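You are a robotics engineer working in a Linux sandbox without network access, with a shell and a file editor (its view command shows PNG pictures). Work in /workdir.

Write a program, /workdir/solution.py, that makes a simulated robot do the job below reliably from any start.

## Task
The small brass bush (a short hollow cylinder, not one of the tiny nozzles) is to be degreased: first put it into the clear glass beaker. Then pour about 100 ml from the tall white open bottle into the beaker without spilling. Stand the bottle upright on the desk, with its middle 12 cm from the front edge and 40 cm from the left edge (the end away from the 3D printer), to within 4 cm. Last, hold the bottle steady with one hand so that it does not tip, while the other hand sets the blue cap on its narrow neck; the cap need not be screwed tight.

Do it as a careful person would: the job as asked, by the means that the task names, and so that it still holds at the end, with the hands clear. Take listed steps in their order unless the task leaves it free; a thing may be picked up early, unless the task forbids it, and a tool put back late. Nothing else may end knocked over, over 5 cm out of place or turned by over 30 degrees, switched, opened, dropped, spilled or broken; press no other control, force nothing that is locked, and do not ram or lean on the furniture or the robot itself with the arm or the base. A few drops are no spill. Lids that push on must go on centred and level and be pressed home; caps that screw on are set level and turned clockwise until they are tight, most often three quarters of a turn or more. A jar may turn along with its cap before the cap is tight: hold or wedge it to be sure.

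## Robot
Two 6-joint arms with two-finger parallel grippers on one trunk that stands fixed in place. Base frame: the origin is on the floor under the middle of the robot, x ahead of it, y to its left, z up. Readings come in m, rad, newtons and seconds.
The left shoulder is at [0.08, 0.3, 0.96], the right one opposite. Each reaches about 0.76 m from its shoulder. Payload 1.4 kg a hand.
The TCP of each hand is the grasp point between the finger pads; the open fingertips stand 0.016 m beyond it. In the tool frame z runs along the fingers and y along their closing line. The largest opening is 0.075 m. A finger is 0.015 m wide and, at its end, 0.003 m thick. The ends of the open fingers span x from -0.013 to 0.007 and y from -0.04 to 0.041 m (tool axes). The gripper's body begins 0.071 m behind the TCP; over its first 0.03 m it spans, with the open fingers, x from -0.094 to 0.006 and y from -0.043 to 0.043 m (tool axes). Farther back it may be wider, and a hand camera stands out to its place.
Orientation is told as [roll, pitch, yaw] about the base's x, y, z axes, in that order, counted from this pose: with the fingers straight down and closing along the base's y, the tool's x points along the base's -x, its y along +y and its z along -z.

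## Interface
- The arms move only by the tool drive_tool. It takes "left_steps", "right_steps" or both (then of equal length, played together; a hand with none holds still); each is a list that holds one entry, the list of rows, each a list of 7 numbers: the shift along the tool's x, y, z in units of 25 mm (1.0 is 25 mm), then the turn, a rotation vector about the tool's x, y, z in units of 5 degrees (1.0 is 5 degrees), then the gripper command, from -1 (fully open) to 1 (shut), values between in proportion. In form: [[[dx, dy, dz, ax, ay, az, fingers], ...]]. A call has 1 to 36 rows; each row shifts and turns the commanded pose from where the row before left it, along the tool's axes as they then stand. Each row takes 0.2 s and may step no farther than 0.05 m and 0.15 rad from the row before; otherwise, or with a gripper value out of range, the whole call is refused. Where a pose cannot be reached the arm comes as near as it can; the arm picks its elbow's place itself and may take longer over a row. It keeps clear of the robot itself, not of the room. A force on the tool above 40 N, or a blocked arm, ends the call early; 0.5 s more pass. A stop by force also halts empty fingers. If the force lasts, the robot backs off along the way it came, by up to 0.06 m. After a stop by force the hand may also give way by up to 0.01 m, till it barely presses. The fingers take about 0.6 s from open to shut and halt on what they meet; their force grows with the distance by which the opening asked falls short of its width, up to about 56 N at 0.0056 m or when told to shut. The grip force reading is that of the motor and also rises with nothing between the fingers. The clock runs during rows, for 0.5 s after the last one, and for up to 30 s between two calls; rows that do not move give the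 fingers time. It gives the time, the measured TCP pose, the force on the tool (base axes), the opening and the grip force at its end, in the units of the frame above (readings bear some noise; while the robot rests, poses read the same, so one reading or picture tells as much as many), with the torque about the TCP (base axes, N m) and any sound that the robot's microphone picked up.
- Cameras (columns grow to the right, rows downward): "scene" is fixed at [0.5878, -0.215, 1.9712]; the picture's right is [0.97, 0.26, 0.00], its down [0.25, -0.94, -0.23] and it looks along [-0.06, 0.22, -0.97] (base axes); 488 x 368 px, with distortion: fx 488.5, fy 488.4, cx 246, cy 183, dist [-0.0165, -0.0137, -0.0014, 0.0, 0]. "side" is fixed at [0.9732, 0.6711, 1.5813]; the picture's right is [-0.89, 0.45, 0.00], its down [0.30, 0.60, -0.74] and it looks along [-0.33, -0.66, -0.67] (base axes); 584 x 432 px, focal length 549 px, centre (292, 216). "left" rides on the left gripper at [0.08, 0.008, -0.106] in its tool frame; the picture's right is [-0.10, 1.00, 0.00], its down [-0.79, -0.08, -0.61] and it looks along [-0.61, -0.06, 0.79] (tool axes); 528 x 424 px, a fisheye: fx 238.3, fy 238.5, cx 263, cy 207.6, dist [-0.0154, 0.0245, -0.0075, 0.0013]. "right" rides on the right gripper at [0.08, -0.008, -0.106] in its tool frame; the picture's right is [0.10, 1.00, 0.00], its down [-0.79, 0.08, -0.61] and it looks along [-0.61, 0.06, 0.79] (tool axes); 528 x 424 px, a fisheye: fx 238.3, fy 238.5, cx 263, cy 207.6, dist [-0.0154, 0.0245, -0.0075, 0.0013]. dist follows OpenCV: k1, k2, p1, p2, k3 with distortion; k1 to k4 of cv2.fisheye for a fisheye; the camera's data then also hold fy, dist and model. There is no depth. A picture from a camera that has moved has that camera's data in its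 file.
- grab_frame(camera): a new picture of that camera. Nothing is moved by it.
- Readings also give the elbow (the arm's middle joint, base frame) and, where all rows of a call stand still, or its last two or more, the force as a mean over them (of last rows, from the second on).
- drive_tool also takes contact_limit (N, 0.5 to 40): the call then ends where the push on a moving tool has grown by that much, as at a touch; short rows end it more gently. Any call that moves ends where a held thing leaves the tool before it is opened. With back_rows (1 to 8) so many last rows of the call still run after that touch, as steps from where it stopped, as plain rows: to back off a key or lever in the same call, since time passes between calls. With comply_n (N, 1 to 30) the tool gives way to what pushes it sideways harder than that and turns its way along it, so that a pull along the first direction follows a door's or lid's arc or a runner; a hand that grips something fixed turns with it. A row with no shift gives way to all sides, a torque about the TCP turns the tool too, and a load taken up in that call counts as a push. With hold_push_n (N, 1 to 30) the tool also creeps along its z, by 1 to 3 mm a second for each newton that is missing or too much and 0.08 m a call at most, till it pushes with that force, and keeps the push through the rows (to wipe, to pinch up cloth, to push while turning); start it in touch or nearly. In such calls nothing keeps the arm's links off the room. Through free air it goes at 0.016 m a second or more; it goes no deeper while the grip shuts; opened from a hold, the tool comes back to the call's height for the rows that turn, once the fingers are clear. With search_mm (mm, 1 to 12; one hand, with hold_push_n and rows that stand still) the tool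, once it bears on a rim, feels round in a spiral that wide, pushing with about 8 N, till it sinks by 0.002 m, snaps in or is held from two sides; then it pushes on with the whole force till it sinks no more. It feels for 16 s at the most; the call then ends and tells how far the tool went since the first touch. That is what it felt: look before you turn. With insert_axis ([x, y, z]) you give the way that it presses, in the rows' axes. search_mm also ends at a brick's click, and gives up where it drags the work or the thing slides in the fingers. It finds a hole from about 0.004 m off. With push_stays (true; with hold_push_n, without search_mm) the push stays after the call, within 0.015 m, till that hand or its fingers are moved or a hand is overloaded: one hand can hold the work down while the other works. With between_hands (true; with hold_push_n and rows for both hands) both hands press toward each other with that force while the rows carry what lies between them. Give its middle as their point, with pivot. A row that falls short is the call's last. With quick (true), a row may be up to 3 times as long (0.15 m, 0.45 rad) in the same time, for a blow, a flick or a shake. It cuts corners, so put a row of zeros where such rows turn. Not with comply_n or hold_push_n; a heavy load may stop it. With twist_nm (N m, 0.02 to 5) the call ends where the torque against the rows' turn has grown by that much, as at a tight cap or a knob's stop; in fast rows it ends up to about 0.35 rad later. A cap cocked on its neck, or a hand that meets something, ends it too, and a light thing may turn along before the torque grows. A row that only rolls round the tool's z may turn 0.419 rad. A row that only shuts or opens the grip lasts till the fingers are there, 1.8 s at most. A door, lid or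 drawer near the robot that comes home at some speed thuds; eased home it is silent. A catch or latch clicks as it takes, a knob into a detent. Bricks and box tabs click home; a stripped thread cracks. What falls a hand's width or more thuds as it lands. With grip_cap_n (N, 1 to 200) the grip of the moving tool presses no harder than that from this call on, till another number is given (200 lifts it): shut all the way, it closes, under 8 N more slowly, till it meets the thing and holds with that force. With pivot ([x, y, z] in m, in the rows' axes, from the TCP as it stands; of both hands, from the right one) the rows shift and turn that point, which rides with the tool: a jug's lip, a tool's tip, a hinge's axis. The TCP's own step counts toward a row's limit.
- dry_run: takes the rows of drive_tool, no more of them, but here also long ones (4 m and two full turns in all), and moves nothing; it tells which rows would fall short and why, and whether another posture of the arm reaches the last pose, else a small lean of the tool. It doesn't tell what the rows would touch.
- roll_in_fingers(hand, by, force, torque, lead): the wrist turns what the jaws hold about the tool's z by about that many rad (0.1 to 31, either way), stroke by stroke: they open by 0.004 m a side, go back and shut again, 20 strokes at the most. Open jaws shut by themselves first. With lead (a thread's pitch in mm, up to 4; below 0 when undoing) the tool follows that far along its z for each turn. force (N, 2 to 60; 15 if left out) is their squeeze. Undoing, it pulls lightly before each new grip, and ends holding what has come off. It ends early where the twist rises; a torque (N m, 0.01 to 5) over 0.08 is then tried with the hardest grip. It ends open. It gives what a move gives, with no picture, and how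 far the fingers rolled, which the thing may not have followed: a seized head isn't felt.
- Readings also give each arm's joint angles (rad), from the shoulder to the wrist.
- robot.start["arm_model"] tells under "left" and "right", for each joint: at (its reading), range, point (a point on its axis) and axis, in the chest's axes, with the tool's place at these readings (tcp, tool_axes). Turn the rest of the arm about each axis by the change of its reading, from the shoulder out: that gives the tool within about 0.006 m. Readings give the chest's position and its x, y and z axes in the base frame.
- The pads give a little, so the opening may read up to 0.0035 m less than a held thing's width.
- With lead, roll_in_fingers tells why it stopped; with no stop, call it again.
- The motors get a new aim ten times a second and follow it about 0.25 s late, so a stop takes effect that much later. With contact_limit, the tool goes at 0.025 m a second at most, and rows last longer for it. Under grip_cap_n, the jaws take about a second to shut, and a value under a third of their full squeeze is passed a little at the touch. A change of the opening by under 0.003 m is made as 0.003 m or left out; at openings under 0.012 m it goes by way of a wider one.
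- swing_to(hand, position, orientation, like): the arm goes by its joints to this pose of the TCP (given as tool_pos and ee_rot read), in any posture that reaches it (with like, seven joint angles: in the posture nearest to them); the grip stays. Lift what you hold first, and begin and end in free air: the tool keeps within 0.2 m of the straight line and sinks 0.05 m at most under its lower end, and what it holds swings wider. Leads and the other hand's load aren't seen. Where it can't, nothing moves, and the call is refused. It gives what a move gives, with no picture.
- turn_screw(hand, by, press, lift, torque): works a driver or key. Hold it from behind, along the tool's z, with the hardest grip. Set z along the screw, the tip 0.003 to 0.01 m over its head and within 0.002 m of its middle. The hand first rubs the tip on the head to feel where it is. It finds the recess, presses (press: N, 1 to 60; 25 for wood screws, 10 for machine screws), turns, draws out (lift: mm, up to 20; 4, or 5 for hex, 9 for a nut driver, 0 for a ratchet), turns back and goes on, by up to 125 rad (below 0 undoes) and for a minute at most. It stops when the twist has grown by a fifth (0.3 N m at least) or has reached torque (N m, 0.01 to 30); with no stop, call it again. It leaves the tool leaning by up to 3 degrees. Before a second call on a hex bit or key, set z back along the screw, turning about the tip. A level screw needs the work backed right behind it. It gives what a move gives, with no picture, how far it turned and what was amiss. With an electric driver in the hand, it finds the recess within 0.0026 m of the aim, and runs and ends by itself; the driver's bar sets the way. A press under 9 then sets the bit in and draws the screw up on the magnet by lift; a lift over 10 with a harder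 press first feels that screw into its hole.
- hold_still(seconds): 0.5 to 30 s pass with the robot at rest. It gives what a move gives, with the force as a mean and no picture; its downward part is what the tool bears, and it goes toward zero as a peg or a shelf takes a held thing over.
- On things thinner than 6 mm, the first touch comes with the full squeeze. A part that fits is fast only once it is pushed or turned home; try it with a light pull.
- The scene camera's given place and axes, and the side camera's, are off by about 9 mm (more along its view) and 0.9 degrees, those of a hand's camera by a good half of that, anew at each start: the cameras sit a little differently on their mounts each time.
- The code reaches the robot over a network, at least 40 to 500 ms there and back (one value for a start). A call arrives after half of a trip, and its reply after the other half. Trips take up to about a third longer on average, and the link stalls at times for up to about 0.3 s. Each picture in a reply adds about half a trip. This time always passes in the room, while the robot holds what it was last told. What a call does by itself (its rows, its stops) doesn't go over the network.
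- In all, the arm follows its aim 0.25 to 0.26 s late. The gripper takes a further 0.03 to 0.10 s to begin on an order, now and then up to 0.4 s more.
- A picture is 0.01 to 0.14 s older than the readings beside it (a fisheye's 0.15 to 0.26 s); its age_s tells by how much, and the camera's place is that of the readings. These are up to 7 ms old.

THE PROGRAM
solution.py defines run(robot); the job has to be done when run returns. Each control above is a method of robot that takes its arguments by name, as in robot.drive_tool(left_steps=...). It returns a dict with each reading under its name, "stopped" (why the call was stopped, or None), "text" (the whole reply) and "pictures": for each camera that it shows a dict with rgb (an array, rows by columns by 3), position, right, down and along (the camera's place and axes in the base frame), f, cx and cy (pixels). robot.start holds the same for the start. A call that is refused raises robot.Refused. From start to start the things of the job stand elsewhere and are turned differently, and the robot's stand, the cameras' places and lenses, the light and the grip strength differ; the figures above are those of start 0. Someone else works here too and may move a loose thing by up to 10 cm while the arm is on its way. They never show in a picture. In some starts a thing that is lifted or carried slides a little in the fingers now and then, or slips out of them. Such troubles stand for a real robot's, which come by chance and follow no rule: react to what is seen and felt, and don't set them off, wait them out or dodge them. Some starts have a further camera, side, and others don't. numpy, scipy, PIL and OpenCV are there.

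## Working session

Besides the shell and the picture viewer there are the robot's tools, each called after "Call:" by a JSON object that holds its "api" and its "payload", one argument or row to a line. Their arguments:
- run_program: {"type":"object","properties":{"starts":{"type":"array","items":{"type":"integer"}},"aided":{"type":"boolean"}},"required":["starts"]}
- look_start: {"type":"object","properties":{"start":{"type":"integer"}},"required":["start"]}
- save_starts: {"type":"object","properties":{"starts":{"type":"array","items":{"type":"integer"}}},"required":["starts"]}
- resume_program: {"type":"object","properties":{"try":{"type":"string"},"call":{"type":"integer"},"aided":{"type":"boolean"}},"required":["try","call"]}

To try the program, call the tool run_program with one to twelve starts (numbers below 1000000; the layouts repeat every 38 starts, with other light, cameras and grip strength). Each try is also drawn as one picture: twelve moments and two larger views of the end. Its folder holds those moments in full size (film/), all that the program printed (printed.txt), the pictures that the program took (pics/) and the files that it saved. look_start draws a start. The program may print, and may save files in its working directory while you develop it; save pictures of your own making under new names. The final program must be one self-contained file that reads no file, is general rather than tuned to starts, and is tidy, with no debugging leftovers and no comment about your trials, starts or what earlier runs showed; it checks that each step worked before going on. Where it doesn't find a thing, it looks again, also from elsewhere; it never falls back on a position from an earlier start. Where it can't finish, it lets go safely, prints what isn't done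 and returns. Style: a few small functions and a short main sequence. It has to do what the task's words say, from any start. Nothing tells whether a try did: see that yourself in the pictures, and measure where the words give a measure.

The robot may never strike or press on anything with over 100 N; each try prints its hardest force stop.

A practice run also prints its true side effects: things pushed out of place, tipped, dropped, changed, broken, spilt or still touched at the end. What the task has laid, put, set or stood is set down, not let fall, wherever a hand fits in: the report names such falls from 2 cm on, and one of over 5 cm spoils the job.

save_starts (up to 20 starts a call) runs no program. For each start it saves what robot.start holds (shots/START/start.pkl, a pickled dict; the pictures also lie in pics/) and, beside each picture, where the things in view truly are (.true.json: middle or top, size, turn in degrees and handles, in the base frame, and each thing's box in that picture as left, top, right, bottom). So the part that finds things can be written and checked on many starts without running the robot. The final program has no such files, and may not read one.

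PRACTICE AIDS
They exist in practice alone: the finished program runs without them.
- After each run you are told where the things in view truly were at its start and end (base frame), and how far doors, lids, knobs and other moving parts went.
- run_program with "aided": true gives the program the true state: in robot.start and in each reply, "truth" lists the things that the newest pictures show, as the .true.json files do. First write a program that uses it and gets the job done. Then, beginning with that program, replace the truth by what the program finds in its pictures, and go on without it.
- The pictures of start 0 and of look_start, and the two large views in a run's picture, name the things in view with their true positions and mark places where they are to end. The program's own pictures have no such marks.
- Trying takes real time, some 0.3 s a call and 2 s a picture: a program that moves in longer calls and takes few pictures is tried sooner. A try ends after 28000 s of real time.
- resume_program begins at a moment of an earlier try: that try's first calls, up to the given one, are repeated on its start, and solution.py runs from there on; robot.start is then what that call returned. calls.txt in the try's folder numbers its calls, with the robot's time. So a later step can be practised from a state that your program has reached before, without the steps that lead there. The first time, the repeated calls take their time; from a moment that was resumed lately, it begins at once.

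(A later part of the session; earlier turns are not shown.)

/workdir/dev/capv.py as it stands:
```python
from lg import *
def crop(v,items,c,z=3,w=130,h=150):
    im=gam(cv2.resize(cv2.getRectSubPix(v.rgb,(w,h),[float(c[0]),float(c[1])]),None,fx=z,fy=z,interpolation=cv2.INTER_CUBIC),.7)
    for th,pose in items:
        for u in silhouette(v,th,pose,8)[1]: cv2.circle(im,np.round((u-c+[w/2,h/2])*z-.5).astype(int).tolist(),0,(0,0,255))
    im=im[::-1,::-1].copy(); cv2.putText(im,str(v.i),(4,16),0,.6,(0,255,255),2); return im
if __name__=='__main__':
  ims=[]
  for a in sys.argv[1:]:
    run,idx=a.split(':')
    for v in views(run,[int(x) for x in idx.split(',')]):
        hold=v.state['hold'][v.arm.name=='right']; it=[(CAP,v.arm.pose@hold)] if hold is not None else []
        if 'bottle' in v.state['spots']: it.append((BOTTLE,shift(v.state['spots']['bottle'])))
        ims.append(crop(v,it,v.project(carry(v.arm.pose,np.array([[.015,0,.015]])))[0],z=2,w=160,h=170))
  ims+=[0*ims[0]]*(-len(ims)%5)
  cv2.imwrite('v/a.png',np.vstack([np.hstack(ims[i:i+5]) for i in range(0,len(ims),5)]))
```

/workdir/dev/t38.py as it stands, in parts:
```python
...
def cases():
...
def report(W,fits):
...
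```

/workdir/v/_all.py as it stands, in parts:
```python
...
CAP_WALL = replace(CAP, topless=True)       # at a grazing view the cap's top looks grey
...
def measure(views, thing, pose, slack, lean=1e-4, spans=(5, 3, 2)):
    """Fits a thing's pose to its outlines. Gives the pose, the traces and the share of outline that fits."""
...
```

```bash
cd /workdir && cat dev/src/50_bottle* && cat dev/t38.py dev/t39.py
```

```text
# ---------------------------------------------------------------- pouring

GOAL = np.array([0.12, -0.40, 0.0])         # from the desk's front left corner
NECK = BOTTLE.profile[-1][0]
POUR_ANGLES = radians([30, 45, 60, 75, 90, 105])
BEAKER_BORE, BEAKER_FLOOR = 0.0335, 0.004
WANTED_ML = 100
STEEPEST = 108              # degrees of tipping at which the bottle has run empty


def side_grasps(scene, arm, tilt, height, depth):
    """What speaks against each way to a grasp round the bottle's body; and the ways, from its foot."""
    spot, yaw = scene.spots[BOTTLE], radians(np.arange(-90, 91, 10))
    stops = shift([(-0.09, 0, 0.025), (-0.055, 0, 0.003), (depth, 0, 0)])
    ways = shift(height * Z) @ turn(Z, yaw + arm.azimuth(spot))[:, None] @ stops @ pointing(0, radians(tilt))
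    space = scene.space(arm, [BOTTLE], [post(*spot[:2], NECK - 0.005, BOTTLE.height, DESK_HEIGHT)])
    return risk(space.margins(shift(spot) @ ways, Hand())) + 0.01 * abs(yaw), ways


def tipped(mouth, spin, angle):
    """The bottle's pose when it is tipped by angle along the x of a pose over the beaker's rim."""
    back = np.interp(angle, radians([0, 45, 75]), (0.075, 0.016, 0.012))
    above = np.interp(angle, radians([0, 45, 60, 80]), (0.09, 0.066, 0.052, 0.034))
    lip = shift(np.stack([-back, 0 * back, above], -1))
    return mouth @ lip @ turn(Y, angle) @ shift([-NECK, 0, -BOTTLE.height]) @ turn(Z, spin)


def plan_pour(scene, arm, hold):
    """What speaks against the best way to pour; its mouth, from the beaker's foot, and its spin."""
    spot = scene.spots[BEAKER]
    heading, twist, lift, short = grid(radians(np.arange(-120, 121, 10)), radians(np.arange(-90, 91, 10)),
                                       (0, 0.012), (0, 0.011, 0.02))
    offset = np.outer(BEAKER.height + lift, Z) + np.outer(short, unit((arm.base - spot) * [1, 1, 0]))
    mouth, spin = shift(offset) @ turn(Z, heading + arm.azimuth(spot)), twist - np.arctan2(*inv(hold)[1::-1, 2])
    ways = shift(spot) @ tipped(mouth[:, None], spin[:, None], POUR_ANGLES) @ inv(hold)
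    stream = post(*spot[:2], 0.012, BEAKER.height + 0.03, DESK_HEIGHT)
    faults = risk(scene.space(arm, [BOTTLE], [stream]).margins(ways, Hand(2 * BOTTLE.radius)))
    usable = faults < np.inf
    faults[usable] += risk(scene.space(arm, [BOTTLE, BEAKER]).margins(ways[usable], Hand(2 * BOTTLE.radius, BOTTLE, hold)))
    off_centre = norm(carry(tipped(mouth, spin, np.pi / 2), np.array([[0, 0, BOTTLE.height]]))[:, 0, :2], axis=-1)
    faults += risk(BEAKER_BORE - 0.007 - off_centre) + 3 * lift + 10 * short + 0.1 * (heading * arm.side > 0)
    best = faults.argmin()
    DBG('  plan_pour', faults[best].round(2), np.degrees([heading[best], twist[best]]).round(), lift[best], short[best])
    return faults[best], mouth[best], spin[best]


def plan_stand(scene, arm, hand, aim, leeway, skip=()):
    """What speaks against the best way to stand a load near the aim, and that way: above, down, away."""
    spin, x, y = grid(radians(np.arange(0, 360, 10)), *[np.linspace(-leeway, leeway, 3 + int(leeway / 0.03))] * 2)
    down = shift(aim + np.outer(x, X) + np.outer(y, Y)) @ turn(Z, spin) @ inv(hand.hold)
    away = 0.02 * Z - 0.085 * unit(down[:, :3, 2] * [1, 1, 0]) if hand.load is BOTTLE else np.tile(0.05 * Z, (len(down), 1))
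    ways = np.stack([shift(0.04 * Z) @ down, down, shift(away) @ down], 1)
    space = scene.space(arm, skip)
    faults = (risk(space.margins(ways[:, :2], Hand(FULL_OPENING, hand.load, hand.hold))) + risk(space.margins(ways[:, 2:], Hand()))
              + 0.06 * np.hypot(x, y) / leeway + 0.01 * abs(arm.joints_for(down)[:, 4]))
    for thing in scene.spots.keys() - skip:
        faults += np.exp(-norm(place(down @ hand.hold) - scene.spots[thing], axis=-1) / 0.05)
    return best_of(faults, ways)


def plan_bottle(scene, pouring=True):
    """The arm, the opening and the way to a grasp of the bottle that also serves for pouring and for standing it."""
    spot, options = scene.spots[BOTTLE], []
    for rank, arm in enumerate(sorted(scene.free_arms(), key=lambda arm: norm(spot - arm.base))):
        for tilt, height in ((75, 0.085), (65, 0.085), (85, 0.1), (55, 0.085)):
            fault, way = best_of(*side_grasps(scene, arm, tilt, height, 0.004))
            if fault < 1 and not any(option[0] < 0.2 for option in options):
                hand = Hand(FULL_OPENING, BOTTLE, inv(way[-1]))
                fault += plan_stand(scene, arm, hand, scene.corner + GOAL, 0.012, [BOTTLE, CAP])[0] + 0.1 * rank
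                options.append((fault + (plan_pour(scene, arm, hand.hold)[0] if pouring else 0), arm, FULL_OPENING, way))
                DBG('  plan_bottle', arm.name, tilt, options[-1][0].round(2))
    return choose(options, 'the bottle cannot be handled where things stand')[1:]


def plan_watch(scene, arm, bottles):
    """What speaks against the best pose from which to see the beaker's inside and the bottle at its poses; and that pose."""
    spot, pourer = scene.spots[BEAKER], scene.partner(arm)
    around, away, height, yaw, tilt = grid(radians(np.arange(0, 360, 15)), (0.17, 0.21, 0.25, 0.3, 0.36), (0.17, 0.21),
                                           radians([-45, -30, 30, 45]), radians([10, 25, 40, 55]))
    eyes = spot + place(turn(Z, around) @ shift(np.outer(away, -X))) + np.outer(height, Z)
    poses = shift(eyes) @ pointing(around + yaw, tilt) @ shift(-place(arm.mount))
    keep = arm.room(poses) > 0.008
    poses, eyes, around, away, height = (a[keep] for a in (poses, eyes, around, away, height))
    view = [view for view in scene.views if view.arm is arm and view.opening > 0.07][-1]
    shown = [sample(view.free, view.pixels(carry(inv(poses @ arm.mount), points))).mean(-1)
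             for points in (spot + thing_points(BEAKER) * [1.2, 1.2, 0.7], carry(bottles[3], thing_points(BOTTLE)))]
    pouring = pourer.joints_for(bottles @ inv(pourer.hold))
    hidden = scene.space(arm, other=(pouring, pourer.hand)).sight_gaps(eyes, spot + 0.02 * Z) < 0.026
    space = scene.space(arm, other=(np.r_[np.linspace(pourer.joints, pouring[0], 8), pouring], pourer.hand))
    across = np.cos(around - np.arctan2(*bottles[3, 1::-1, 2]))
    faults = 5 * (1 - shown[0]) + 1 - shown[1] + hidden + away + abs(height / away - 0.7) / 5 + 0.5 * (across - 0.1) ** 2
    best = np.argsort(faults)[:600]
    faults = faults[best] + 3 * risk(space.margins(poses[best, None], Hand()) - 0.005)
    i = best[faults.argmin()]; DBG('  plan_watch', faults.min().round(2), 'around', np.degrees(around[i]).round(), away[i], height[i], 'shown', shown[0][i].round(2), shown[1][i].round(2), hidden[i], across[i].round(2))
    return best_of(faults, poses[best])


class Gauge:
    """Reads the beaker's filling from how high its far wall has changed, for a camera that stays put."""

    def __init__(self, view, foot):
        self.heights = np.arange(BEAKER_FLOOR - 0.015, 0.075, 0.00025)
        far = np.arctan2(*(foot - place(view.camera))[1::-1]) + radians(np.linspace(-60, 60, 49))
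        self.wall = foot + place(turn(Z, far) @ shift(BEAKER_BORE * X)) + self.heights[:, None, None] * Z
        self.surround = foot + thing_points(BEAKER) * np.linspace(1.5, 3, 8)[:, None, None] * [1, 1, 0.2]
        self.empty = self.shades(view)

    def shades(self, view):
        logs = cv2.GaussianBlur(view.logs, (0, 0), 0.7)
        return [sample(logs, view.project(points)) for points in (self.wall, self.surround)]

    def changes(self, view):
        wall, surround = (now - before for now, before in zip(self.shades(view), self.empty))
        return norm(wall - np.median(surround, axis=(0, 1)), axis=-1)

    def read(self, view):
        """Millilitres in the beaker."""
        wet = np.clip(np.quantile(self.changes(view), 0.3, axis=1) / 0.11 - 1, -1, 1)
        level = self.heights[np.cumsum(wet).argmax()] - BEAKER_FLOOR
        return max(level, 0) * np.pi * BEAKER_BORE ** 2 * 1e6


def check_hold(arm):
    """Measures how the load sits in the hand, since it may have slid."""
    view, expected = arm.look(), arm.pose @ arm.hold
    if arm.load is CAP:         # its top mirrors the dark hand
        view = view.without(carry(expected, thing_points(CAP)[1::2]), 4)
    pose, _, share = measure([view], arm.load, expected, 0.003, 0.05, spans=(12, 8, 5, 3, 2))
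    DBG('    hold', (1e3 * place(inv(arm.pose) @ pose - arm.hold)).round(1), np.degrees(rotation_vector(inv(arm.pose) @ pose @ inv(arm.hold))).round(1), round(share, 2))
    if share > (0.2 if arm.load is CAP else 0.3):
        arm.hold = inv(arm.pose) @ pose


def capacity(angle):
    """The most millilitres that stay in the bottle when it is tipped by so many degrees."""
    x, y, z = grid(*[np.arange(-0.0325, 0.033, 0.001)] * 2, np.arange(0.002, BOTTLE.height, 0.002))
    inside = np.hypot(x, y) < np.interp(z, *np.transpose(BOTTLE.profile)[::-1]) - 0.001
    over_lip = (z - BOTTLE.height) * np.cos(radians(angle)) - (x - NECK) * np.sin(radians(angle))
    return 0.002 * np.clip(0.5 - over_lip[inside] / 0.001, 0, 1).sum()


def fill(arm, watcher, gauge, tool):
    """Tips the bottle little by little until the beaker holds the wanted amount, and tips it back as it was."""
    angle, poured, content = 55, 0.0, 0.0

    def read(rows):
        """The gauge's reading, or what must have run out of the bottle by now if that is more."""
        nonlocal content
        seen = gauge.read(watcher.look(rows))
        content = 0.0 if seen < 10 else content or seen + capacity(angle)
        if angle > 76: DBG('    seen %.1f least %.1f content %.0f' % (seen, content - capacity(angle), content))
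        return max(seen, 0.95 * (content - capacity(angle)))

    for _ in range(3):
        rate, then = 0.0, arm.time
        while poured + 0.9 * rate < WANTED_ML - 1 and angle < STEEPEST:
            angle += np.clip((WANTED_ML + 8 - poured - 2 * rate) / 24, 0, 1.5) if poured > 3 else 2.5
            arm.follow(arm.joints_for(tool(angle)), 0.5)
            before, poured = poured, read(0)
            rate, then = max(poured - before, 0) / (arm.time - then), arm.time
            if angle > 76: DBG('  pour %.1f true %.1f ml %.1f rate %.1f t %.1f' % (angle, np.degrees(np.arccos((arm.pose @ arm.hold)[2, 2])), poured, rate, then), (1e3 * place(arm.pose @ arm.hold @ shift([0, 0, .155]) - tool(angle) @ arm.hold @ shift([0, 0, .155]))).round(1))
        arm.reach(tool([angle - 6, angle - 12]), 1.0)
        poured = read(5)
        DBG('  poured', poured)
        if poured > 0.9 * WANTED_ML or angle >= STEEPEST:
            break
        angle -= 2
    arm.reach(tool(np.linspace(angle - 12, 55, 4)), 0.6)
    return poured


def pour(scene):
    arm = pick_up(scene, BOTTLE, plan_bottle, 40)
    watcher = scene.partner(arm)
    watcher.open()
    withdraw(scene)
    check_hold(arm)
    _, mouth, spin = choose([plan_pour(scene, arm, arm.hold)], 'the bottle cannot be brought over the beaker')
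    bottles = shift(scene.spots[BEAKER]) @ tipped(mouth, spin, POUR_ANGLES)
    scene.travel(watcher, choose([plan_watch(scene, watcher, bottles)], 'there is no place to watch the beaker from')[1])
    scene.watch(watcher, BEAKER)
    foot = scene.spots[BEAKER]

    def tool(angle):
        return shift(foot) @ tipped(mouth, spin, radians(angle)) @ inv(arm.hold)

    scene.travel(arm, tool(30), 0.6)
    arm.reach(tool(np.arange(35, 56, 5)), 0.5)
    check_hold(arm)
    arm.settle(tool(55), 0.003, 3)
    view = watcher.look()
    found = scene.find(view, BEAKER, foot, 0.2)
    DBG('  beaker', *scene.last, found and (1e3 * (found[0] - foot)).round(1))
    poured = fill(arm, watcher, Gauge(view, found[0]), tool) if found and norm(found[0] - foot) < 0.012 else None
    arm.reach(tool(np.arange(48, -1, -8)), 0.6)
    arm.reach(shift(0.02 * Z) @ tool(0), 0.6)
    if poured is None:
        del scene.spots[BEAKER]
        raise Setback('the beaker is not under the bottle')
    print(f'Poured about {poured:.0f} ml.')
    if poured < 0.65 * WANTED_ML:
        raise Trouble('too little has run into the beaker')


# ---------------------------------------------------------------- setting down

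def hold_aside(scene, arm):
    """Takes the upright bottle out of the other arm's way."""
    spin, x, y, z = grid(radians(np.arange(0, 360, 15)), (0.32, 0.38, 0.44, 0.5), (0.2, 0.26, 0.32, 0.38), (0.04, 0.08, 0.12))
    poses = shift(np.c_[x, y * arm.side, z + DESK_HEIGHT]) @ turn(Z, spin) @ inv(arm.hold)
    faults = (risk(scene.space(arm).margins(poses[:, None], arm.hand) - 0.005) + 0.2 * z - 0.5 * y
              + 0.05 * abs(arm.joints_for(poses)[:, 4]))
    i = faults.argmin(); DBG('  aside', faults[i].round(2), x[i], y[i], z[i], np.degrees(arm.joints_for(poses[i])).round())
    scene.travel(arm, choose([best_of(faults, poses)], 'there is no room for the bottle')[1], 0.6)


def withdraw(scene):
    """Takes the hands out of the way, the higher one first. Shut fingers without a load open."""
    for arm in sorted(scene.arms, key=lambda arm: (arm.load is BOTTLE, -place(arm.pose)[2])):
        if arm.load is None and arm.grip == 1:
            arm.open(arm.opening + 0.03)
        with suppress(Trouble):
            if arm.load is BOTTLE:
                hold_aside(scene, arm)
            else:
                scene.park(arm)


def set_down(scene, arm, aim, leeway):
    """Stands the load on the desk near the aim and lets go of it."""
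    thing = arm.load
    _, (above, down, away) = choose([plan_stand(scene, arm, arm.hand, aim, leeway)], f'the {thing.name} cannot be set down')
    scene.travel(arm, above, 0.6)
    upright = shift(on_desk(place(down @ arm.hold))) @ turn(Z, rotation_vector(down @ arm.hold)[2])
    check_hold(arm)
    down = upright @ inv(arm.hold)
    arm.glide(shift(0.01 * Z) @ down, 0.015)
    arm.settle(shift(0.005 * Z) @ down, 0.002, 3)
    DBG('  above', (1e3 * place(arm.pose - down)).round(1))
    arm.land(shift(0.005 * Z) @ down)
    DBG('  down', (1e3 * place(arm.pose - down)).round(1))
    scene.spots[thing] = on_desk(place(arm.pose @ arm.hold))
    arm.open(arm.opening + 0.02)
    DBG('  opened', (1e3 * place(arm.pose - down)).round(1))
    arm.glide(away, 0.02)


def stand_bottle(scene):
    """Stands the bottle at its goal. The cap is taken up first, as it may lie in the way."""
    pick_up(scene, CAP, plan_cap, 22)
    withdraw(scene)
    arm = pick_up(scene, BOTTLE, lambda scene: plan_bottle(scene, pouring=False), 40)
    corner = find_corner(scene.views)
    DBG('  corner', scene.corner.round(3), corner)
    if corner is not None and norm(corner - scene.corner) < 0.03:
        scene.corner = corner
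    set_down(scene, arm, scene.corner + GOAL, 0.012)
# held cap: fitted vs true, relative to the neck
from capv import *
import re
np.set_printoptions(formatter={'float':lambda x:'%4.1f'%x},linewidth=220)
def cases():
    if os.path.exists('v/capcases.pkl') and not os.environ.get('NEW'): return pickle.load(open('v/capcases.pkl','rb'))
    W=[]
    for d in sorted(glob.glob('runs/018*')+glob.glob('runs/02[1-9]*')):
        run=d[5:]
        if not os.path.exists(d+'/dbg.txt'): continue
        txt=open(d+'/dbg.txt').read().split('\n'); idx=[]
        for i,l in enumerate(txt):
            if l.strip().startswith('hold') and 'cap-neck' in txt[i-2]: idx.append((int(txt[i-1].split()[1]),txt[i-2]))
        idx=dict(idx[:1]+idx[1::7][:3])
        for v in views(run,list(idx)):
            l=idx[v.i]; tilt=float(re.search(r'tilt (\S+)',l)[1]); gap=np.array([float(x) for x in re.search(r'cap-neck \[(.*?)\]',l)[1].split()])
            hold=v.state['hold'][v.arm.name=='right']; v.arm.robot=v.other.robot=None; v.last=None
            vv=v.without(carry(v.arm.pose@hold,thing_points(CAP)),2)
            neck=measure([vv],BOTTLE,shift(v.state['spots']['bottle']),(.004,.004,.003),.005,spans=(10,6,3,2))[0]
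            W.append((run,v,hold,neck,gap,tilt))
    pickle.dump(W,open('v/capcases.pkl','wb')); return W
def report(W,fits):
    R=[]
    for run,v,hold,neck,gap,tilt in W:
        f=unit(place(neck-v.camera)*[1,1,0]); s=np.cross(Z,f); row=[]
        for fit in fits:
            p,_,sh=fit(v,v.arm.pose@hold); e=gap-1e3*(place(p@shift(Z*.008))-place(neck@on_neck(.008)))
            row.append([e@f,e@s,e[2],np.degrees(np.arccos(p[2,2]))-tilt,sh*10])
        R.append(row)
        if os.environ.get('V'): print(run[:3],run[9:],v.i,'tilt',tilt,*np.array(row))
    R=np.array(R)
    for k in range(len(fits)): print('mean',R[:,k].mean(0),'sd',R[:,k].std(0),'min',R[:,k].min(0),'max',R[:,k].max(0))
old=lambda v,p:measure([v.without(carry(p,thing_points(CAP)[1::2]),4)],CAP,p,.003,.05,spans=(12,8,5,3,2))
if __name__=='__main__':
    report(cases(),[old,lambda v,p:measure([v],CAP_WALL,p,.003,.1,spans=(12,8,5,3,2))])
from t38 import *
ims=[]
for run,v,hold,neck,gap,tilt in cases():
    if '%s:%d'%(run[9:],v.i) not in sys.argv[1:]: continue
    p=v.arm.pose@hold
    for _ in range(1): p,((pts,pl,sh),),share=measure([v],CAP_WALL,p,.003,.1,spans=(12,8,5,3,2))
    c=v.project(carry(p,.008*Z[None]))[0]; w,h,z=80,60,5
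    im=gam(cv2.resize(cv2.getRectSubPix(v.rgb,(w,h),[float(c[0]),float(c[1])]),None,fx=z,fy=z,interpolation=cv2.INTER_CUBIC),.55)
    T=lambda u:np.round((u-c+[w/2,h/2])*z-.5).astype(int).tolist()
    for u in silhouette(v,CAP_WALL,p,10)[1]: cv2.circle(im,T(u),1,(0,0,255),-1)
    q=unit(carry(inv(v.camera)@p,pts))
    for u in v.pixels(q-(q*pl).sum(-1,keepdims=True)*pl): cv2.circle(im,T(u),1,(0,255,0),-1)
    im=im[::-1,::-1].copy(); cv2.putText(im,'%s:%d t%d'%(run[9:],v.i,tilt),(4,16),0,.6,(0,255,255),2); ims.append(im)
ims+=[0*ims[0]]*(-len(ims)%4)
cv2.imwrite('v/a.png',np.vstack([np.hstack(ims[i:i+4]) for i in range(0,len(ims),4)]))
```

```bash
cd /workdir && cat dev/src/25_arm* dev/src/70_main*
```

```text
# ---------------------------------------------------------------- arms

FULL_OPENING = 0.075
PLAY = radians([0.23, 0.62, 0.3, 0.3, 0.33, 0.27])      # by how much each soft joint trails its command
SAG = radians([0, 0.65, 0.55, 1.3, 0, 0])               # how far the bottle's weight draws each joint down


@dataclass
class Hand:
    """How wide a hand is open, what it holds, that thing's pose in the tool's frame, and how finely to model it."""
    opening: float = FULL_OPENING
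    load: Thing = None
    hold: np.ndarray = None
    spacing: float = 0.032


class Arm:
    """One arm. Joint angles are as read; poses are true ones, by the calibration so far."""

    def __init__(self, robot, name):
        self.robot, self.name = robot, name
        self.side = 1 if name == 'left' else -1
        self.base = np.array([0.06, 0.3 * self.side, 0.96])
        self.errors, self.tips = np.zeros(len(USUAL_ERRORS)), []
        self.note(robot.start)
        self.mount = inv(skeleton(self.base, self.joints)[1]) @ camera_pose(robot.start['pictures'][name])
        self.home, self.aim, self.grip = self.joints, self.joints, -1.0
        self.load, self.hold = None, None       # the held thing and its pose in the tool's frame
        self.misses = 0                         # grasps in a row that came up empty

    def note(self, reply):
        bearing = Rotation.from_euler('xyz', reply[f'{self.name}_ee_rot']).as_rotvec()
        self.joints = solve_joints(self.base, shift(reply[f'{self.name}_tool_pos']) @ turn(bearing) @ turn(Y, np.pi))
        self.opening, self.time = reply[f'{self.name}_grip_width'], reply['time']

    @property
    def pose(self):
        return arm_model(self.base, self.joints, self.errors)[1]

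    @property
    def hand(self):
        return Hand(self.opening, self.load, self.hold)

    @property
    def holds(self):
        """Whether the fingers are still as far apart as the load is wide."""
        return self.load is not None and self.opening > 1.6 * self.load.radius - 0.003

    def azimuth(self, spot):
        return np.arctan2(spot[1] - self.base[1], spot[0] - self.base[0])

    def joints_for(self, poses):
        joints = solve_joints(self.base + self.errors[15:], poses)
        return joints - joint_errors(joints, self.errors)

    def room(self, poses):
        """About how far each pose is within reach."""
        joints = self.joints_for(poses)
        above = 0.1 * (joints - JOINT_LOW)
        above[..., 2] = 0.002 + (np.cos(LEAST_BEND / 2) - np.cos((joints[..., 2] - ELBOW_KINK).clip(0) / 2)) / 2
        return np.minimum(above, 0.1 * (JOINT_HIGH - joints)).min(-1)

    def paced(self, way, speed):
        """One set of joint angles for each row along a way, which starts and ends gently."""
        way = np.concatenate([np.linspace(a, b, 8) for a, b in zip(way, way[1:])])
        tools, steps = skeleton(self.base, way)[1], abs(np.diff(way, axis=0))
        moves = inv(tools[:-1]) @ tools[1:]
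        effort = np.max([steps.max(1) / 0.1, steps[:, 2] / (0.15 * np.maximum(way[1:, 2] - ELBOW_KINK, 0.2)),
                         norm(place(moves), axis=1) / 0.035, norm(rotation_vector(moves), axis=1) / 0.12], 0)
        effort = np.r_[0, np.cumsum(effort / speed + 1e-9)]
        index = np.arange(int(effort[-1]) + 1)
        if len(index) > 2:
            index = np.arange(len(index) + 2)
        pace = np.minimum(np.minimum(index + 1, len(index) - index), 3)
        return np.stack([np.interp(np.cumsum(pace) / pace.sum() * effort[-1], effort, q) for q in way.T], -1)

    def drive(self, aims, **options):
        """Commands these joint angles, one set a row. Tells whether all rows ran."""
        for first in range(0, len(aims), 36):
            tools = skeleton(self.base, np.vstack([self.aim, aims[first:first + 36]]))[1]
            moves = inv(tools[:-1]) @ tools[1:]
            rows = np.c_[place(moves) / 0.025, rotation_vector(moves) / radians(5), np.full(len(moves), self.grip)]
            reply = self.robot.drive_tool(**{f'{self.name}_steps': [rows.tolist()]}, **options)
            self.note(reply)
            astray = 'out of reach' in reply['text'] or norm(place(tools[-1] - skeleton(self.base, self.joints)[1])) > 0.045
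            halted = reply['stopped'] or astray
            self.aim = self.joints if halted else aims[first:first + 36][-1]
            if astray and not reply['stopped']:         # the rows are steps, so the commanded pose has to be known again
                with suppress(self.robot.Refused):
                    self.note(self.robot.swing_to(hand=self.name, position=reply[f'{self.name}_tool_pos'],
                                                  orientation=reply[f'{self.name}_ee_rot'], like=reply[f'{self.name}_joint angles']))
            if self.load is not None and not self.holds:
                lost, self.load = self.load, None
                raise Slip(f'the {lost.name} has left the fingers')
            if halted:
                return False
        return True

    def command(self, aims, speed):
        aims = solve_joints(self.base, skeleton(self.base, aims)[1], LEAST_BEND).clip(JOINT_LOW - 0.025, JOINT_HIGH + 0.025)
        return self.drive(self.paced(np.vstack([self.aim, aims]), speed))

    def follow(self, way, speed=1.0):
        """Goes through these joint angles. The command leads each joint by as much as it trails."""
        way, sag = np.vstack([self.joints, way]), SAG * (self.load is BOTTLE)
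        leads = [(self.aim + sag - self.joints).clip(-PLAY - 0.02, PLAY + 0.02)]
        for step in np.diff(way, axis=0):
            usual = PLAY * np.clip(step / 0.005, -1, 1)
            afresh = abs(step) > np.where((usual - leads[-1]) * step > 0, 0.001, 0.02)
            leads.append(np.where(afresh, usual, leads[-1]))
        return self.command(way - sag + [leads[1], *leads[1:]], speed)

    def press(self, pose, depth):
        """Edges toward the pose's place in plan and pushes deeper by depth. Gives how far the hand has sunk."""
        height = place(self.pose)[2]
        self.command(self.aim - self.joints + self.joints_for(shift(Z * (height - depth - place(pose)[2])) @ pose), 0.1)
        return height - place(self.pose)[2]

    def reach(self, poses, speed):
        """Goes through these poses, and on to the last if it is stopped on the way."""
        way = self.joints_for(poses).reshape(-1, 6)
        for _ in range(3):
            if self.follow(way, speed):
                return
            way = way[min(abs(way - self.joints).max(1).argmin() + 1, len(way) - 1):]
        raise Trouble(f'the {self.name} arm is blocked')

    def settle(self, pose, within=0.002, tries=5):
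        """Corrects the command until the hand is at the pose."""
        for _ in range(tries):
            if norm(place(self.pose - pose)) < within and norm(rotation_vector(inv(pose) @ self.pose)) < 10 * within:
                break
            self.follow(self.joints_for(pose))

    def glide(self, pose, stride=1.0, speed=0.5):
        """Goes straight to the pose, aiming anew after each stride. Tells whether nothing stopped it."""
        return all(self.follow(self.joints_for(line(self.pose, goal)), speed) for goal in line(self.pose, pose, stride))

    def land(self, pose):
        """Sinks from a pose just above the desk until the hand, or its load, rests on it lightly."""
        self.follow(self.joints_for(shift(-0.005 * Z) @ pose), 0.1)
        DBG('  land', (1e3 * place(self.pose - pose)).round(1), 'elbow', np.degrees(self.joints[2]).round())
        for _ in range(3):
            sunk = self.press(pose, 0.004)
            DBG('  land', (1e3 * place(self.pose - pose)).round(1))
            if sunk < 0.002:
                break

    def rise(self):
        """Goes straight up out of the things on the desk, as far as the arm reaches."""
        poses = shift(np.outer(np.arange(0.02, DESK_HEIGHT + 0.23 - place(self.pose)[2], 0.02), Z)) @ self.pose
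        poses = poses[np.cumprod(self.room(poses) > 0).astype(bool)]
        if len(poses):
            self.follow(self.joints_for(poses), 0.7)

    def rest(self, rows=1, **options):
        return self.drive(np.tile(self.aim, (rows, 1)), **options)

    def open(self, width=FULL_OPENING):
        self.grip = max(1 - 2 * width / FULL_OPENING, -1.0)
        self.load = None
        self.rest(2)

    def squeeze(self, force):
        self.grip = 1.0
        if not self.rest(5, grip_cap_n=force):
            self.rest(5, grip_cap_n=force)

    def look(self, rows=1):
        if rows:
            self.rest(rows)
        return View(self, self.robot.grab_frame(camera=self.name)['pictures'][self.name], self.opening)


# ---------------------------------------------------------------- the job

STEPS = ((drop_bush, 'put the bush into the beaker'), (pour, 'pour 100 ml into the beaker'),
         (stand_bottle, 'stand the bottle at its place'), (set_cap, 'set the cap on the bottle'))


def attempt(scene, step, tries=8):
    """Does a step; after a setback it clears the hands away, finds what is lost and begins the step anew."""
    for setbacks in range(tries):
        scene.setbacks = setbacks
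        try:
            withdraw(scene)
            for thing in scene.loose:
                if thing not in scene.spots and not scene.holder(thing):
                    scene.seek(thing)
            return step(scene)
        except (Setback, Slip) as setback:
            print(f'Setback: {setback}.'); DBG('SETBACK', setback)
            if setbacks == tries - 1:
                raise


def let_go(scene):
    """Sets down whatever is still held and clears the hands away."""
    for _ in range(3):
        with suppress(Trouble, Slip):
            withdraw(scene)
            for arm in scene.arms:
                if arm.load is not None:
                    set_down(scene, arm, scene.corner + DESK_MIDDLE, 0.12)
                    withdraw(scene)
            return


def run(robot):
    scene = Scene([Arm(robot, 'left'), Arm(robot, 'right')])
    remaining = list(STEPS)
    try:
        survey(scene)
        DBG(scene.corner, [len(a.tips) for a in scene.arms])
        while remaining:
            attempt(scene, remaining[0][0])
            remaining.pop(0)
        print('The job is done.')
    except (Trouble, Slip, robot.Refused) as trouble:
        print(f'Stopped: {trouble}. Not done: ' + '; '.join(words for _, words in remaining) + '.'); DBG('TROUBLE', trouble)
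    let_go(scene)
```

```bash
cd /workdir && cat > dev/t40.py <<'EOF'
from t38 import *
def un(v):
    v=copy(v); v.free=np.ones_like(v.free); return v
w=lambda v,p:measure([v],CAP_WALL,p,.003,.1,spans=(12,8,5,3,2))
u=lambda v,p:measure([un(v)],CAP_WALL,p,.003,.1,spans=(12,8,5,3,2))
u2=lambda v,p:u(v,u(v,p)[0])
u3=lambda v,p:measure([un(v)],CAP_WALL,p,.004,.2,spans=(12,8,5,3,2))
W=cases(); print(len(W))
report(W,[w,u,u2,u3])
EOF
V=1 python3 dev/t40.py
```

```text
36
018 40 50 tilt 8.0 [ 1.3 -1.2 -0.2 -2.7  2.9] [ 0.3 -0.3  0.6 -1.5  5.5] [-0.5 -0.5  1.2  0.2  5.2] [-0.3 -0.4  1.0 -0.1  5.4]
018 45 50 tilt 1.0 [ 3.1  0.6 -0.6  0.4  6.2] [ 1.8  0.9 -0.1  0.9  7.3] [ 2.2  1.0 -0.0  1.2  7.2] [ 2.0  0.9 -0.1  1.1  7.3]
018 45 69 tilt 2.0 [ 3.1  0.8 -1.1  0.0  5.4] [ 2.5  0.9 -0.8  0.6  5.9] [ 2.1  1.0 -0.6  1.0  6.1] [ 2.2  1.0 -0.6  1.0  6.0]
018 45 208 tilt 4.0 [ 5.4  0.4 -1.3 -2.4  5.5] [ 4.5  0.6 -0.9 -1.6  6.6] [ 4.3  0.6 -0.8 -1.3  6.2] [ 4.2  0.6 -0.8 -1.3  6.5]
018 48 48 tilt 0.0 [-2.1  0.9  1.9  1.2  3.9] [-2.3  0.7  1.9  1.5  5.5] [-2.1  0.8  1.9  1.5  5.6] [-2.0  0.8  1.8  1.4  5.6]
018 63 47 tilt 1.0 [-0.6  0.4  0.0  0.3  5.0] [-0.3  0.8 -0.3  1.4  6.8] [ 0.6  0.8 -0.5  2.0  6.8] [ 0.2  0.8 -0.4  1.7  6.6]
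018 68 51 tilt 1.0 [ 8.2 15.2  1.0  0.1  3.5] [ 8.4 15.0  0.9  0.3  5.1] [ 8.9 15.3  1.1  1.2  4.3] [ 9.4 16.6  0.6  0.6  3.8]
018 92 49 tilt 2.0 [ 1.7  1.0 -1.0 -0.1  5.0] [ 1.3  0.9 -1.0  0.2  6.3] [ 1.5  0.8 -1.0  0.2  6.4] [ 1.1  0.8 -0.9 -0.0  6.4]
021 118 48 tilt 0.0 [ 1.8 -1.8  0.2  1.0  4.2] [ 1.5 -0.0 -0.3  1.8  6.5] [ 1.9 -0.0 -0.5  2.3  6.6] [ 1.8 -0.0 -0.4  2.2  6.6]
021 122 56 tilt 1.0 [ 0.8 -1.0  1.1  0.9  5.6] [ 0.7 -0.5  1.1  0.8  7.6] [ 0.6 -0.4  1.1  1.0  7.5] [ 0.6 -0.5  1.1  0.9  7.5]
021 126 54 tilt 3.0 [ 0.6 -0.2 -0.0  0.4  5.5] [-0.1 -0.1  0.3 -0.2  7.5] [-0.5 -0.1  0.3 -0.1  7.5] [-0.2 -0.1  0.2 -0.0  7.5]
021 131 58 tilt 1.0 [ 0.0  0.8  1.1 -0.4  5.0] [ 0.6  0.1  0.8 -0.5  6.7] [ 1.1  0.1  0.7 -0.5  6.5] [ 0.8  0.2  0.7 -0.6  6.5]
021 132 52 tilt 2.0 [ 2.8 -0.4 -1.2  1.8  5.2] [ 3.5 -0.3 -1.4  2.2  7.1] [ 4.3 -0.3 -1.6  2.7  7.3] [ 4.1 -0.3 -1.6  2.9  7.3]
021 133 48 tilt 1.0 [-1.1 -0.5 -0.1 -0.1  4.9] [-0.7  0.2 -0.5  0.1  7.0] [ 0.3  0.2 -0.7  0.3  7.0] [-0.2  0.2 -0.6  0.2  7.4]
021 134 50 tilt 1.0 [-2.4 -0.5  0.2  0.7  4.1] [-1.8 -0.0  0.1  0.4  5.7] [-1.2  0.0 -0.0  0.3  5.5] [-1.5 -0.0  0.0  0.4  5.7]
021 135 50 tilt 1.0 [ 0.5 -1.5  0.2  0.5  4.7] [ 1.2 -1.2  0.0  1.0  6.6] [ 1.9 -1.2 -0.2  1.0  6.6] [ 1.5 -1.2 -0.0  1.0  6.6]
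021 135 65 tilt 2.0 [ 0.8 -0.6  0.3  0.5  4.5] [ 1.0  0.0 -0.2 -0.3  6.4] [ 1.7 -0.0 -0.2 -0.1  6.6] [ 1.3 -0.0 -0.1 -0.0  6.6]
021 137 48 tilt 1.0 [ 0.3  2.0  0.2 -0.1  5.1] [ 0.3  1.6 -0.0  0.7  6.6] [ 0.7  1.6 -0.2  1.0  6.6] [ 0.6  1.6 -0.1  1.0  6.6]
022 138 48 tilt 0.0 [-1.8 -0.6  0.5  1.8  4.4] [-1.7  0.6  0.1  0.2  7.2] [-1.8  0.6  0.2  0.3  7.2] [-1.7  0.6  0.1  0.3  7.4]
022 139 50 tilt 8.0 [-1.7  1.3 -0.5 -0.8  5.3] [-0.5  1.2 -1.1  0.7  7.3] [ 0.9  1.3 -1.5  1.6  7.2] [ 0.4  1.3 -1.4  1.4  7.2]
022 139 64 tilt 14.0 [-2.7  0.6  0.7 -5.1  5.2] [-0.4  0.4 -0.2 -2.2  7.0] [ 1.7  0.5 -1.1  0.4  6.5] [ 1.0  0.5 -0.8 -0.3  6.7]
022 139 175 tilt 180.0 [-0.3  0.4  0.9 -178.1  4.4] [ 0.0  0.3  0.7 -178.0  6.3] [-0.3  0.2  0.9 -177.9  6.2] [-0.2  0.2  0.7 -177.7  6.2]
022 139 279 tilt 175.0 [ 1.3 -0.1 -2.3 -171.9  4.0] [-0.3  0.2 -1.1 -172.7  5.8] [-1.3  0.2 -0.6 -172.7  6.0] [-0.8  0.2 -0.9 -172.8  6.0]
022 141 49 tilt 4.0 [ 1.7 -0.5  0.5  0.6  5.6] [ 1.0 -0.1  0.4  1.2  7.1] [ 2.2 -0.2  0.1  1.7  6.7] [ 1.2 -0.1  0.3  1.4  6.6]
022 142 48 tilt 7.0 [ 2.4 -0.8 -1.4 -2.8  4.8] [ 1.1 -0.2 -1.1 -2.4  6.5] [ 0.9 -0.2 -0.5 -0.2  6.7] [ 0.9 -0.2 -0.7 -0.9  6.8]
022 143 47 tilt 0.0 [ 0.6 -0.7  1.0  1.4  5.6] [-0.0 -0.0  1.1  1.6  7.5] [ 0.1 -0.0  1.1  1.7  7.5] [-0.1  0.0  1.1  1.6  7.3]
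022 145 48 tilt 1.0 [-1.9 -0.9  0.9  2.5  4.4] [-1.0 -0.2  0.8  2.0  6.3] [-0.4 -0.3  0.8  2.3  6.6] [-0.6 -0.2  0.8  2.1  6.6]
022 145 62 tilt 1.0 [-0.3  1.6  0.7  0.3  4.7] [-0.4  0.8  0.8  0.6  7.4] [-0.0  0.8  0.8  0.7  7.2] [-0.2  0.8  0.8  0.6  7.4]
022 146 49 tilt 1.0 [-1.4 -0.6  0.1  0.2  4.8] [-1.2  0.2 -0.3  0.5  7.2] [-0.7  0.2 -0.5  0.8  7.2] [-0.9  0.2 -0.5  0.8  7.0]
022 147 49 tilt 0.0 [-0.8 -0.3  1.3  1.0  5.0] [-0.3 -0.3  1.2  1.0  7.4] [ 0.3 -0.3  0.9  1.8  7.1] [ 0.1 -0.3  0.9  1.8  7.3]
022 147 63 tilt 3.0 [-0.5 -0.1  0.6 -0.9  5.1] [-0.3 -0.4  0.7 -0.8  8.0] [ 0.2 -0.5  0.5 -0.8  8.1] [-0.0 -0.4  0.6 -0.8  8.1]
022 148 48 tilt 1.0 [ 1.3 -1.3  0.1 -0.2  4.9] [ 1.0 -0.7 -0.0 -0.5  6.2] [ 1.0 -0.6 -0.1 -0.6  6.5] [ 0.5 -0.6  0.1 -0.5  6.4]
022 150 54 tilt 2.0 [-3.4 -0.1  2.0  0.9  4.1] [-0.8  0.1  1.2  0.2  5.6] [ 2.7  0.6  0.1 -0.5  5.9] [ 2.2  0.5  0.2 -0.2  5.7]
022 151 52 tilt 1.0 [-0.1 -2.8  0.7  2.4  4.3] [-0.2 -0.2  0.3  1.2  7.2] [-0.4 -0.2  0.4  1.3  6.9] [-0.3 -0.2  0.4  1.4  7.2]
022 151 66 tilt 1.0 [-1.2 -1.2  0.7  1.2  5.0] [-0.9  0.5  0.5  1.0  6.8] [-1.0  0.5  0.5  1.1  6.8] [-1.0  0.5  0.5  1.1  6.8]
022 157 49 tilt 5.0 [-1.6 -0.4  0.5 -0.2  6.5] [-0.8 -0.5 -0.1  1.3  8.4] [-0.0 -0.5 -0.4  1.9  8.5] [-0.3 -0.5 -0.4  2.0  8.5]
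mean [ 0.4  0.2  0.2 -9.6  4.8] sd [ 2.3  2.7  0.9 40.1  0.7] min [-3.4 -2.8 -2.3 -178.1  2.9] max [ 8.2 15.2  2.0  2.5  6.5]
mean [ 0.5  0.6  0.1 -9.4  6.7] sd [ 1.9  2.5  0.8 40.3  0.7] min [-2.3 -1.2 -1.4 -178.0  5.1] max [ 8.4 15.0  1.9  2.2  8.4]
mean [ 0.9  0.6  0.0 -9.0  6.7] sd [ 2.0  2.5  0.8 40.4  0.8] min [-2.1 -1.2 -1.6 -177.9  4.3] max [ 8.9 15.3  1.9  2.7  8.5]
mean [ 0.7  0.6  0.1 -9.1  6.7] sd [ 2.0  2.8  0.8 40.3  0.8] min [-2.0 -1.2 -1.6 -177.7  3.8] max [ 9.4 16.6  1.8  2.9  8.5]
```

```bash
cd /workdir && cat dev/t34.py dev/capv.py; grep -n "gap\|hold \|cap_shows" runs/022_start138/dbg.txt | tail -12; sed -n '/forward/,$p' runs/022_start138/dbg.txt | cut -c1-170 | head -50
```

```text
# cap seating: bias of the sighted gap along/across the line of sight, sweeps needed
import re,glob,sys,numpy as np
num=lambda s:np.array([float(x) for x in s.split()])
for d in sorted(sum((glob.glob('runs/%s*'%a) for a in sys.argv[1:]),[])):
    try: L=open(d+'/dbg.txt').read().split('\n')
    except: continue
    f=t=None; B=[]; sweeps=[]; 
    for l in L:
        if 'forward' in l: f=num(re.search(r'\[(.*)\]',l)[1]); s=np.array([-f[1],f[0],0]); sweeps.append([]); el=0
        m=re.search(r'cap-neck \[(.*?)\]',l)
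        if m: t=num(m[1])
        m=re.search(r'cap off \[(.*?)\] elbow (\S+)',l)
        if m and t is not None and f is not None and -3<t[2]<12: e=t-num(m[1]); B.append([e@f,e@s,e[2]]); el=m[2]
        if l.strip().startswith('gap') and t is not None and sweeps: sweeps[-1].append('%d,%d%s'%(round(t@f),round(t@s),'*' if t[2]<-3 else ''))
    if B:
        print(d[5:8],d[14:].rjust(3),'true-est fwd,lat,z',np.mean(B,0).round(1),np.std(B,0).round(1),'el',el,len(sweeps))
        for w in sweeps[:4]: print('       ',' '.join(w))
from lg import *
def crop(v,items,c,z=3,w=130,h=150):
    im=gam(cv2.resize(cv2.getRectSubPix(v.rgb,(w,h),[float(c[0]),float(c[1])]),None,fx=z,fy=z,interpolation=cv2.INTER_CUBIC),.7)
    for th,pose in items:
        for u in silhouette(v,th,pose,8)[1]: cv2.circle(im,np.round((u-c+[w/2,h/2])*z-.5).astype(int).tolist(),0,(0,0,255))
    im=im[::-1,::-1].copy(); cv2.putText(im,str(v.i),(4,16),0,.6,(0,255,255),2); return im
if __name__=='__main__':
  ims=[]
  for a in sys.argv[1:]:
    run,idx=a.split(':')
    for v in views(run,[int(x) for x in idx.split(',')]):
        hold=v.state['hold'][v.arm.name=='right']; it=[(CAP,v.arm.pose@hold)] if hold is not None else []
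        if 'bottle' in v.state['spots']: it.append((BOTTLE,shift(v.state['spots']['bottle'])))
        ims.append(crop(v,it,v.project(carry(v.arm.pose,np.array([[.015,0,.015]])))[0],z=2,w=160,h=170))
  ims+=[0*ims[0]]*(-len(ims)%5)
  cv2.imwrite('v/a.png',np.vstack([np.hstack(ims[i:i+5]) for i in range(0,len(ims),5)]))
65:    hold [-0.1 0.2 -2.2] [-0.4 0.9 0.7] 0.34
72:    hold [-0.9 0.4 -0] [0.1 -2.7 -0.2] 0.44
132:    hold [-0.7 -0.7 0.5] [0.2 -0.7 -0.4] 0.41
151:    hold [0.5 -1.5 -0.3] [-1.3 1.1 1.4] 0.2
164:  gap [0.2 0.7 3.7]
168:  gap [0.6 -0 -1.5]
172:  gap [0.9 -0.3 -4.2]
176:  gap [0.7 -0.4 -4.2]
180:  gap [0.8 -0.4 -4.6]
184:  gap [1 -0.7 -5.9]
188:  gap [2 -0.9 -9.4]
190:  cap_shows [-1.4 0.6 0.6] 0.92
  forward [0.13 -0.99 -0]
    true cap est-true [3.4 3.4 3] tilt 0 cap-neck [2 -6 27.5] 0
  pic 48 (call 232) left
    hold [0.5 -1.5 -0.3] [-1.3 1.1 1.4] 0.2
    true cap est-true [1.6 3.5 2.8] tilt 0 cap-neck [2 -6 27.5] 0
  pic 49 (call 234) left
  neck [-1.9 5.8 3.6] 0.57 cap off [3.5 -7.3 27.2] elbow 42.0
    true cap est-true [2.3 4.6 3.3] tilt 2 cap-neck [-2 1 15.5] 0
  pic 50 (call 238) left
  neck [0.7 1.3 0.4] 0.6 cap off [-1 -0.6 15.2] elbow 49.0
    true cap est-true [3.1 4.1 2.2] tilt 2 cap-neck [-2 2 8.5] 0
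  pic 51 (call 242) left
  neck [-0.2 0.3 -0.6] 0.6 cap off [-0.2 -0.4 7.8] elbow 51.0
    true cap est-true [2.3 4.7 2.4] tilt 2 cap-neck [-1 2 3.5] 0
  pic 52 (call 245) left
  neck [-0.2 -0.6 -0.7] 0.54 cap off [0.2 0.7 3.7] elbow 52.0
  gap [0.2 0.7 3.7]
    true cap est-true [2.3 3.5 2.2] tilt 2 cap-neck [-1 2 -1.5] 0
  pic 53 (call 248) left
  neck [-0.5 -0.5 0] 0.57 cap off [0.6 -0 -1.5] elbow 53.0
  gap [0.6 -0 -1.5]
    true cap est-true [0.9 3.1 2.6] tilt 2 cap-neck [0 2 -4.5] 0
  pic 54 (call 251) left
  neck [-0.6 -0.1 0.1] 0.54 cap off [0.9 -0.3 -4.2] elbow 54.0
  gap [0.9 -0.3 -4.2]
    true cap est-true [0.8 3.1 2.6] tilt 2 cap-neck [0 2 -4.5] 0
  pic 55 (call 253) left
  neck [0 -0 0.1] 0.55 cap off [0.7 -0.4 -4.2] elbow 54.0
  gap [0.7 -0.4 -4.2]
    true cap est-true [1.2 3.3 2.1] tilt 2 cap-neck [0 2 -4.5] 0
  pic 56 (call 256) left
  neck [0.3 0.2 -0.2] 0.53 cap off [0.8 -0.4 -4.6] elbow 54.0
  gap [0.8 -0.4 -4.6]
    true cap est-true [1.5 3.2 2.8] tilt 2 cap-neck [0 2 -6.5] 0
  pic 57 (call 259) left
  neck [0.2 0.1 0.1] 0.53 cap off [1 -0.7 -5.9] elbow 55.0
  gap [1 -0.7 -5.9]
    true cap est-true [1.6 3.5 2.4] tilt 2 cap-neck [1 2 -9.5] 1
  pic 58 (call 262) left
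  neck [-0.8 0.3 0.1] 0.46 cap off [2 -0.9 -9.4] elbow 56.0
  gap [2 -0.9 -9.4]
  pic 59 (call 266) left
  cap_shows [-1.4 0.6 0.6] 0.92
```

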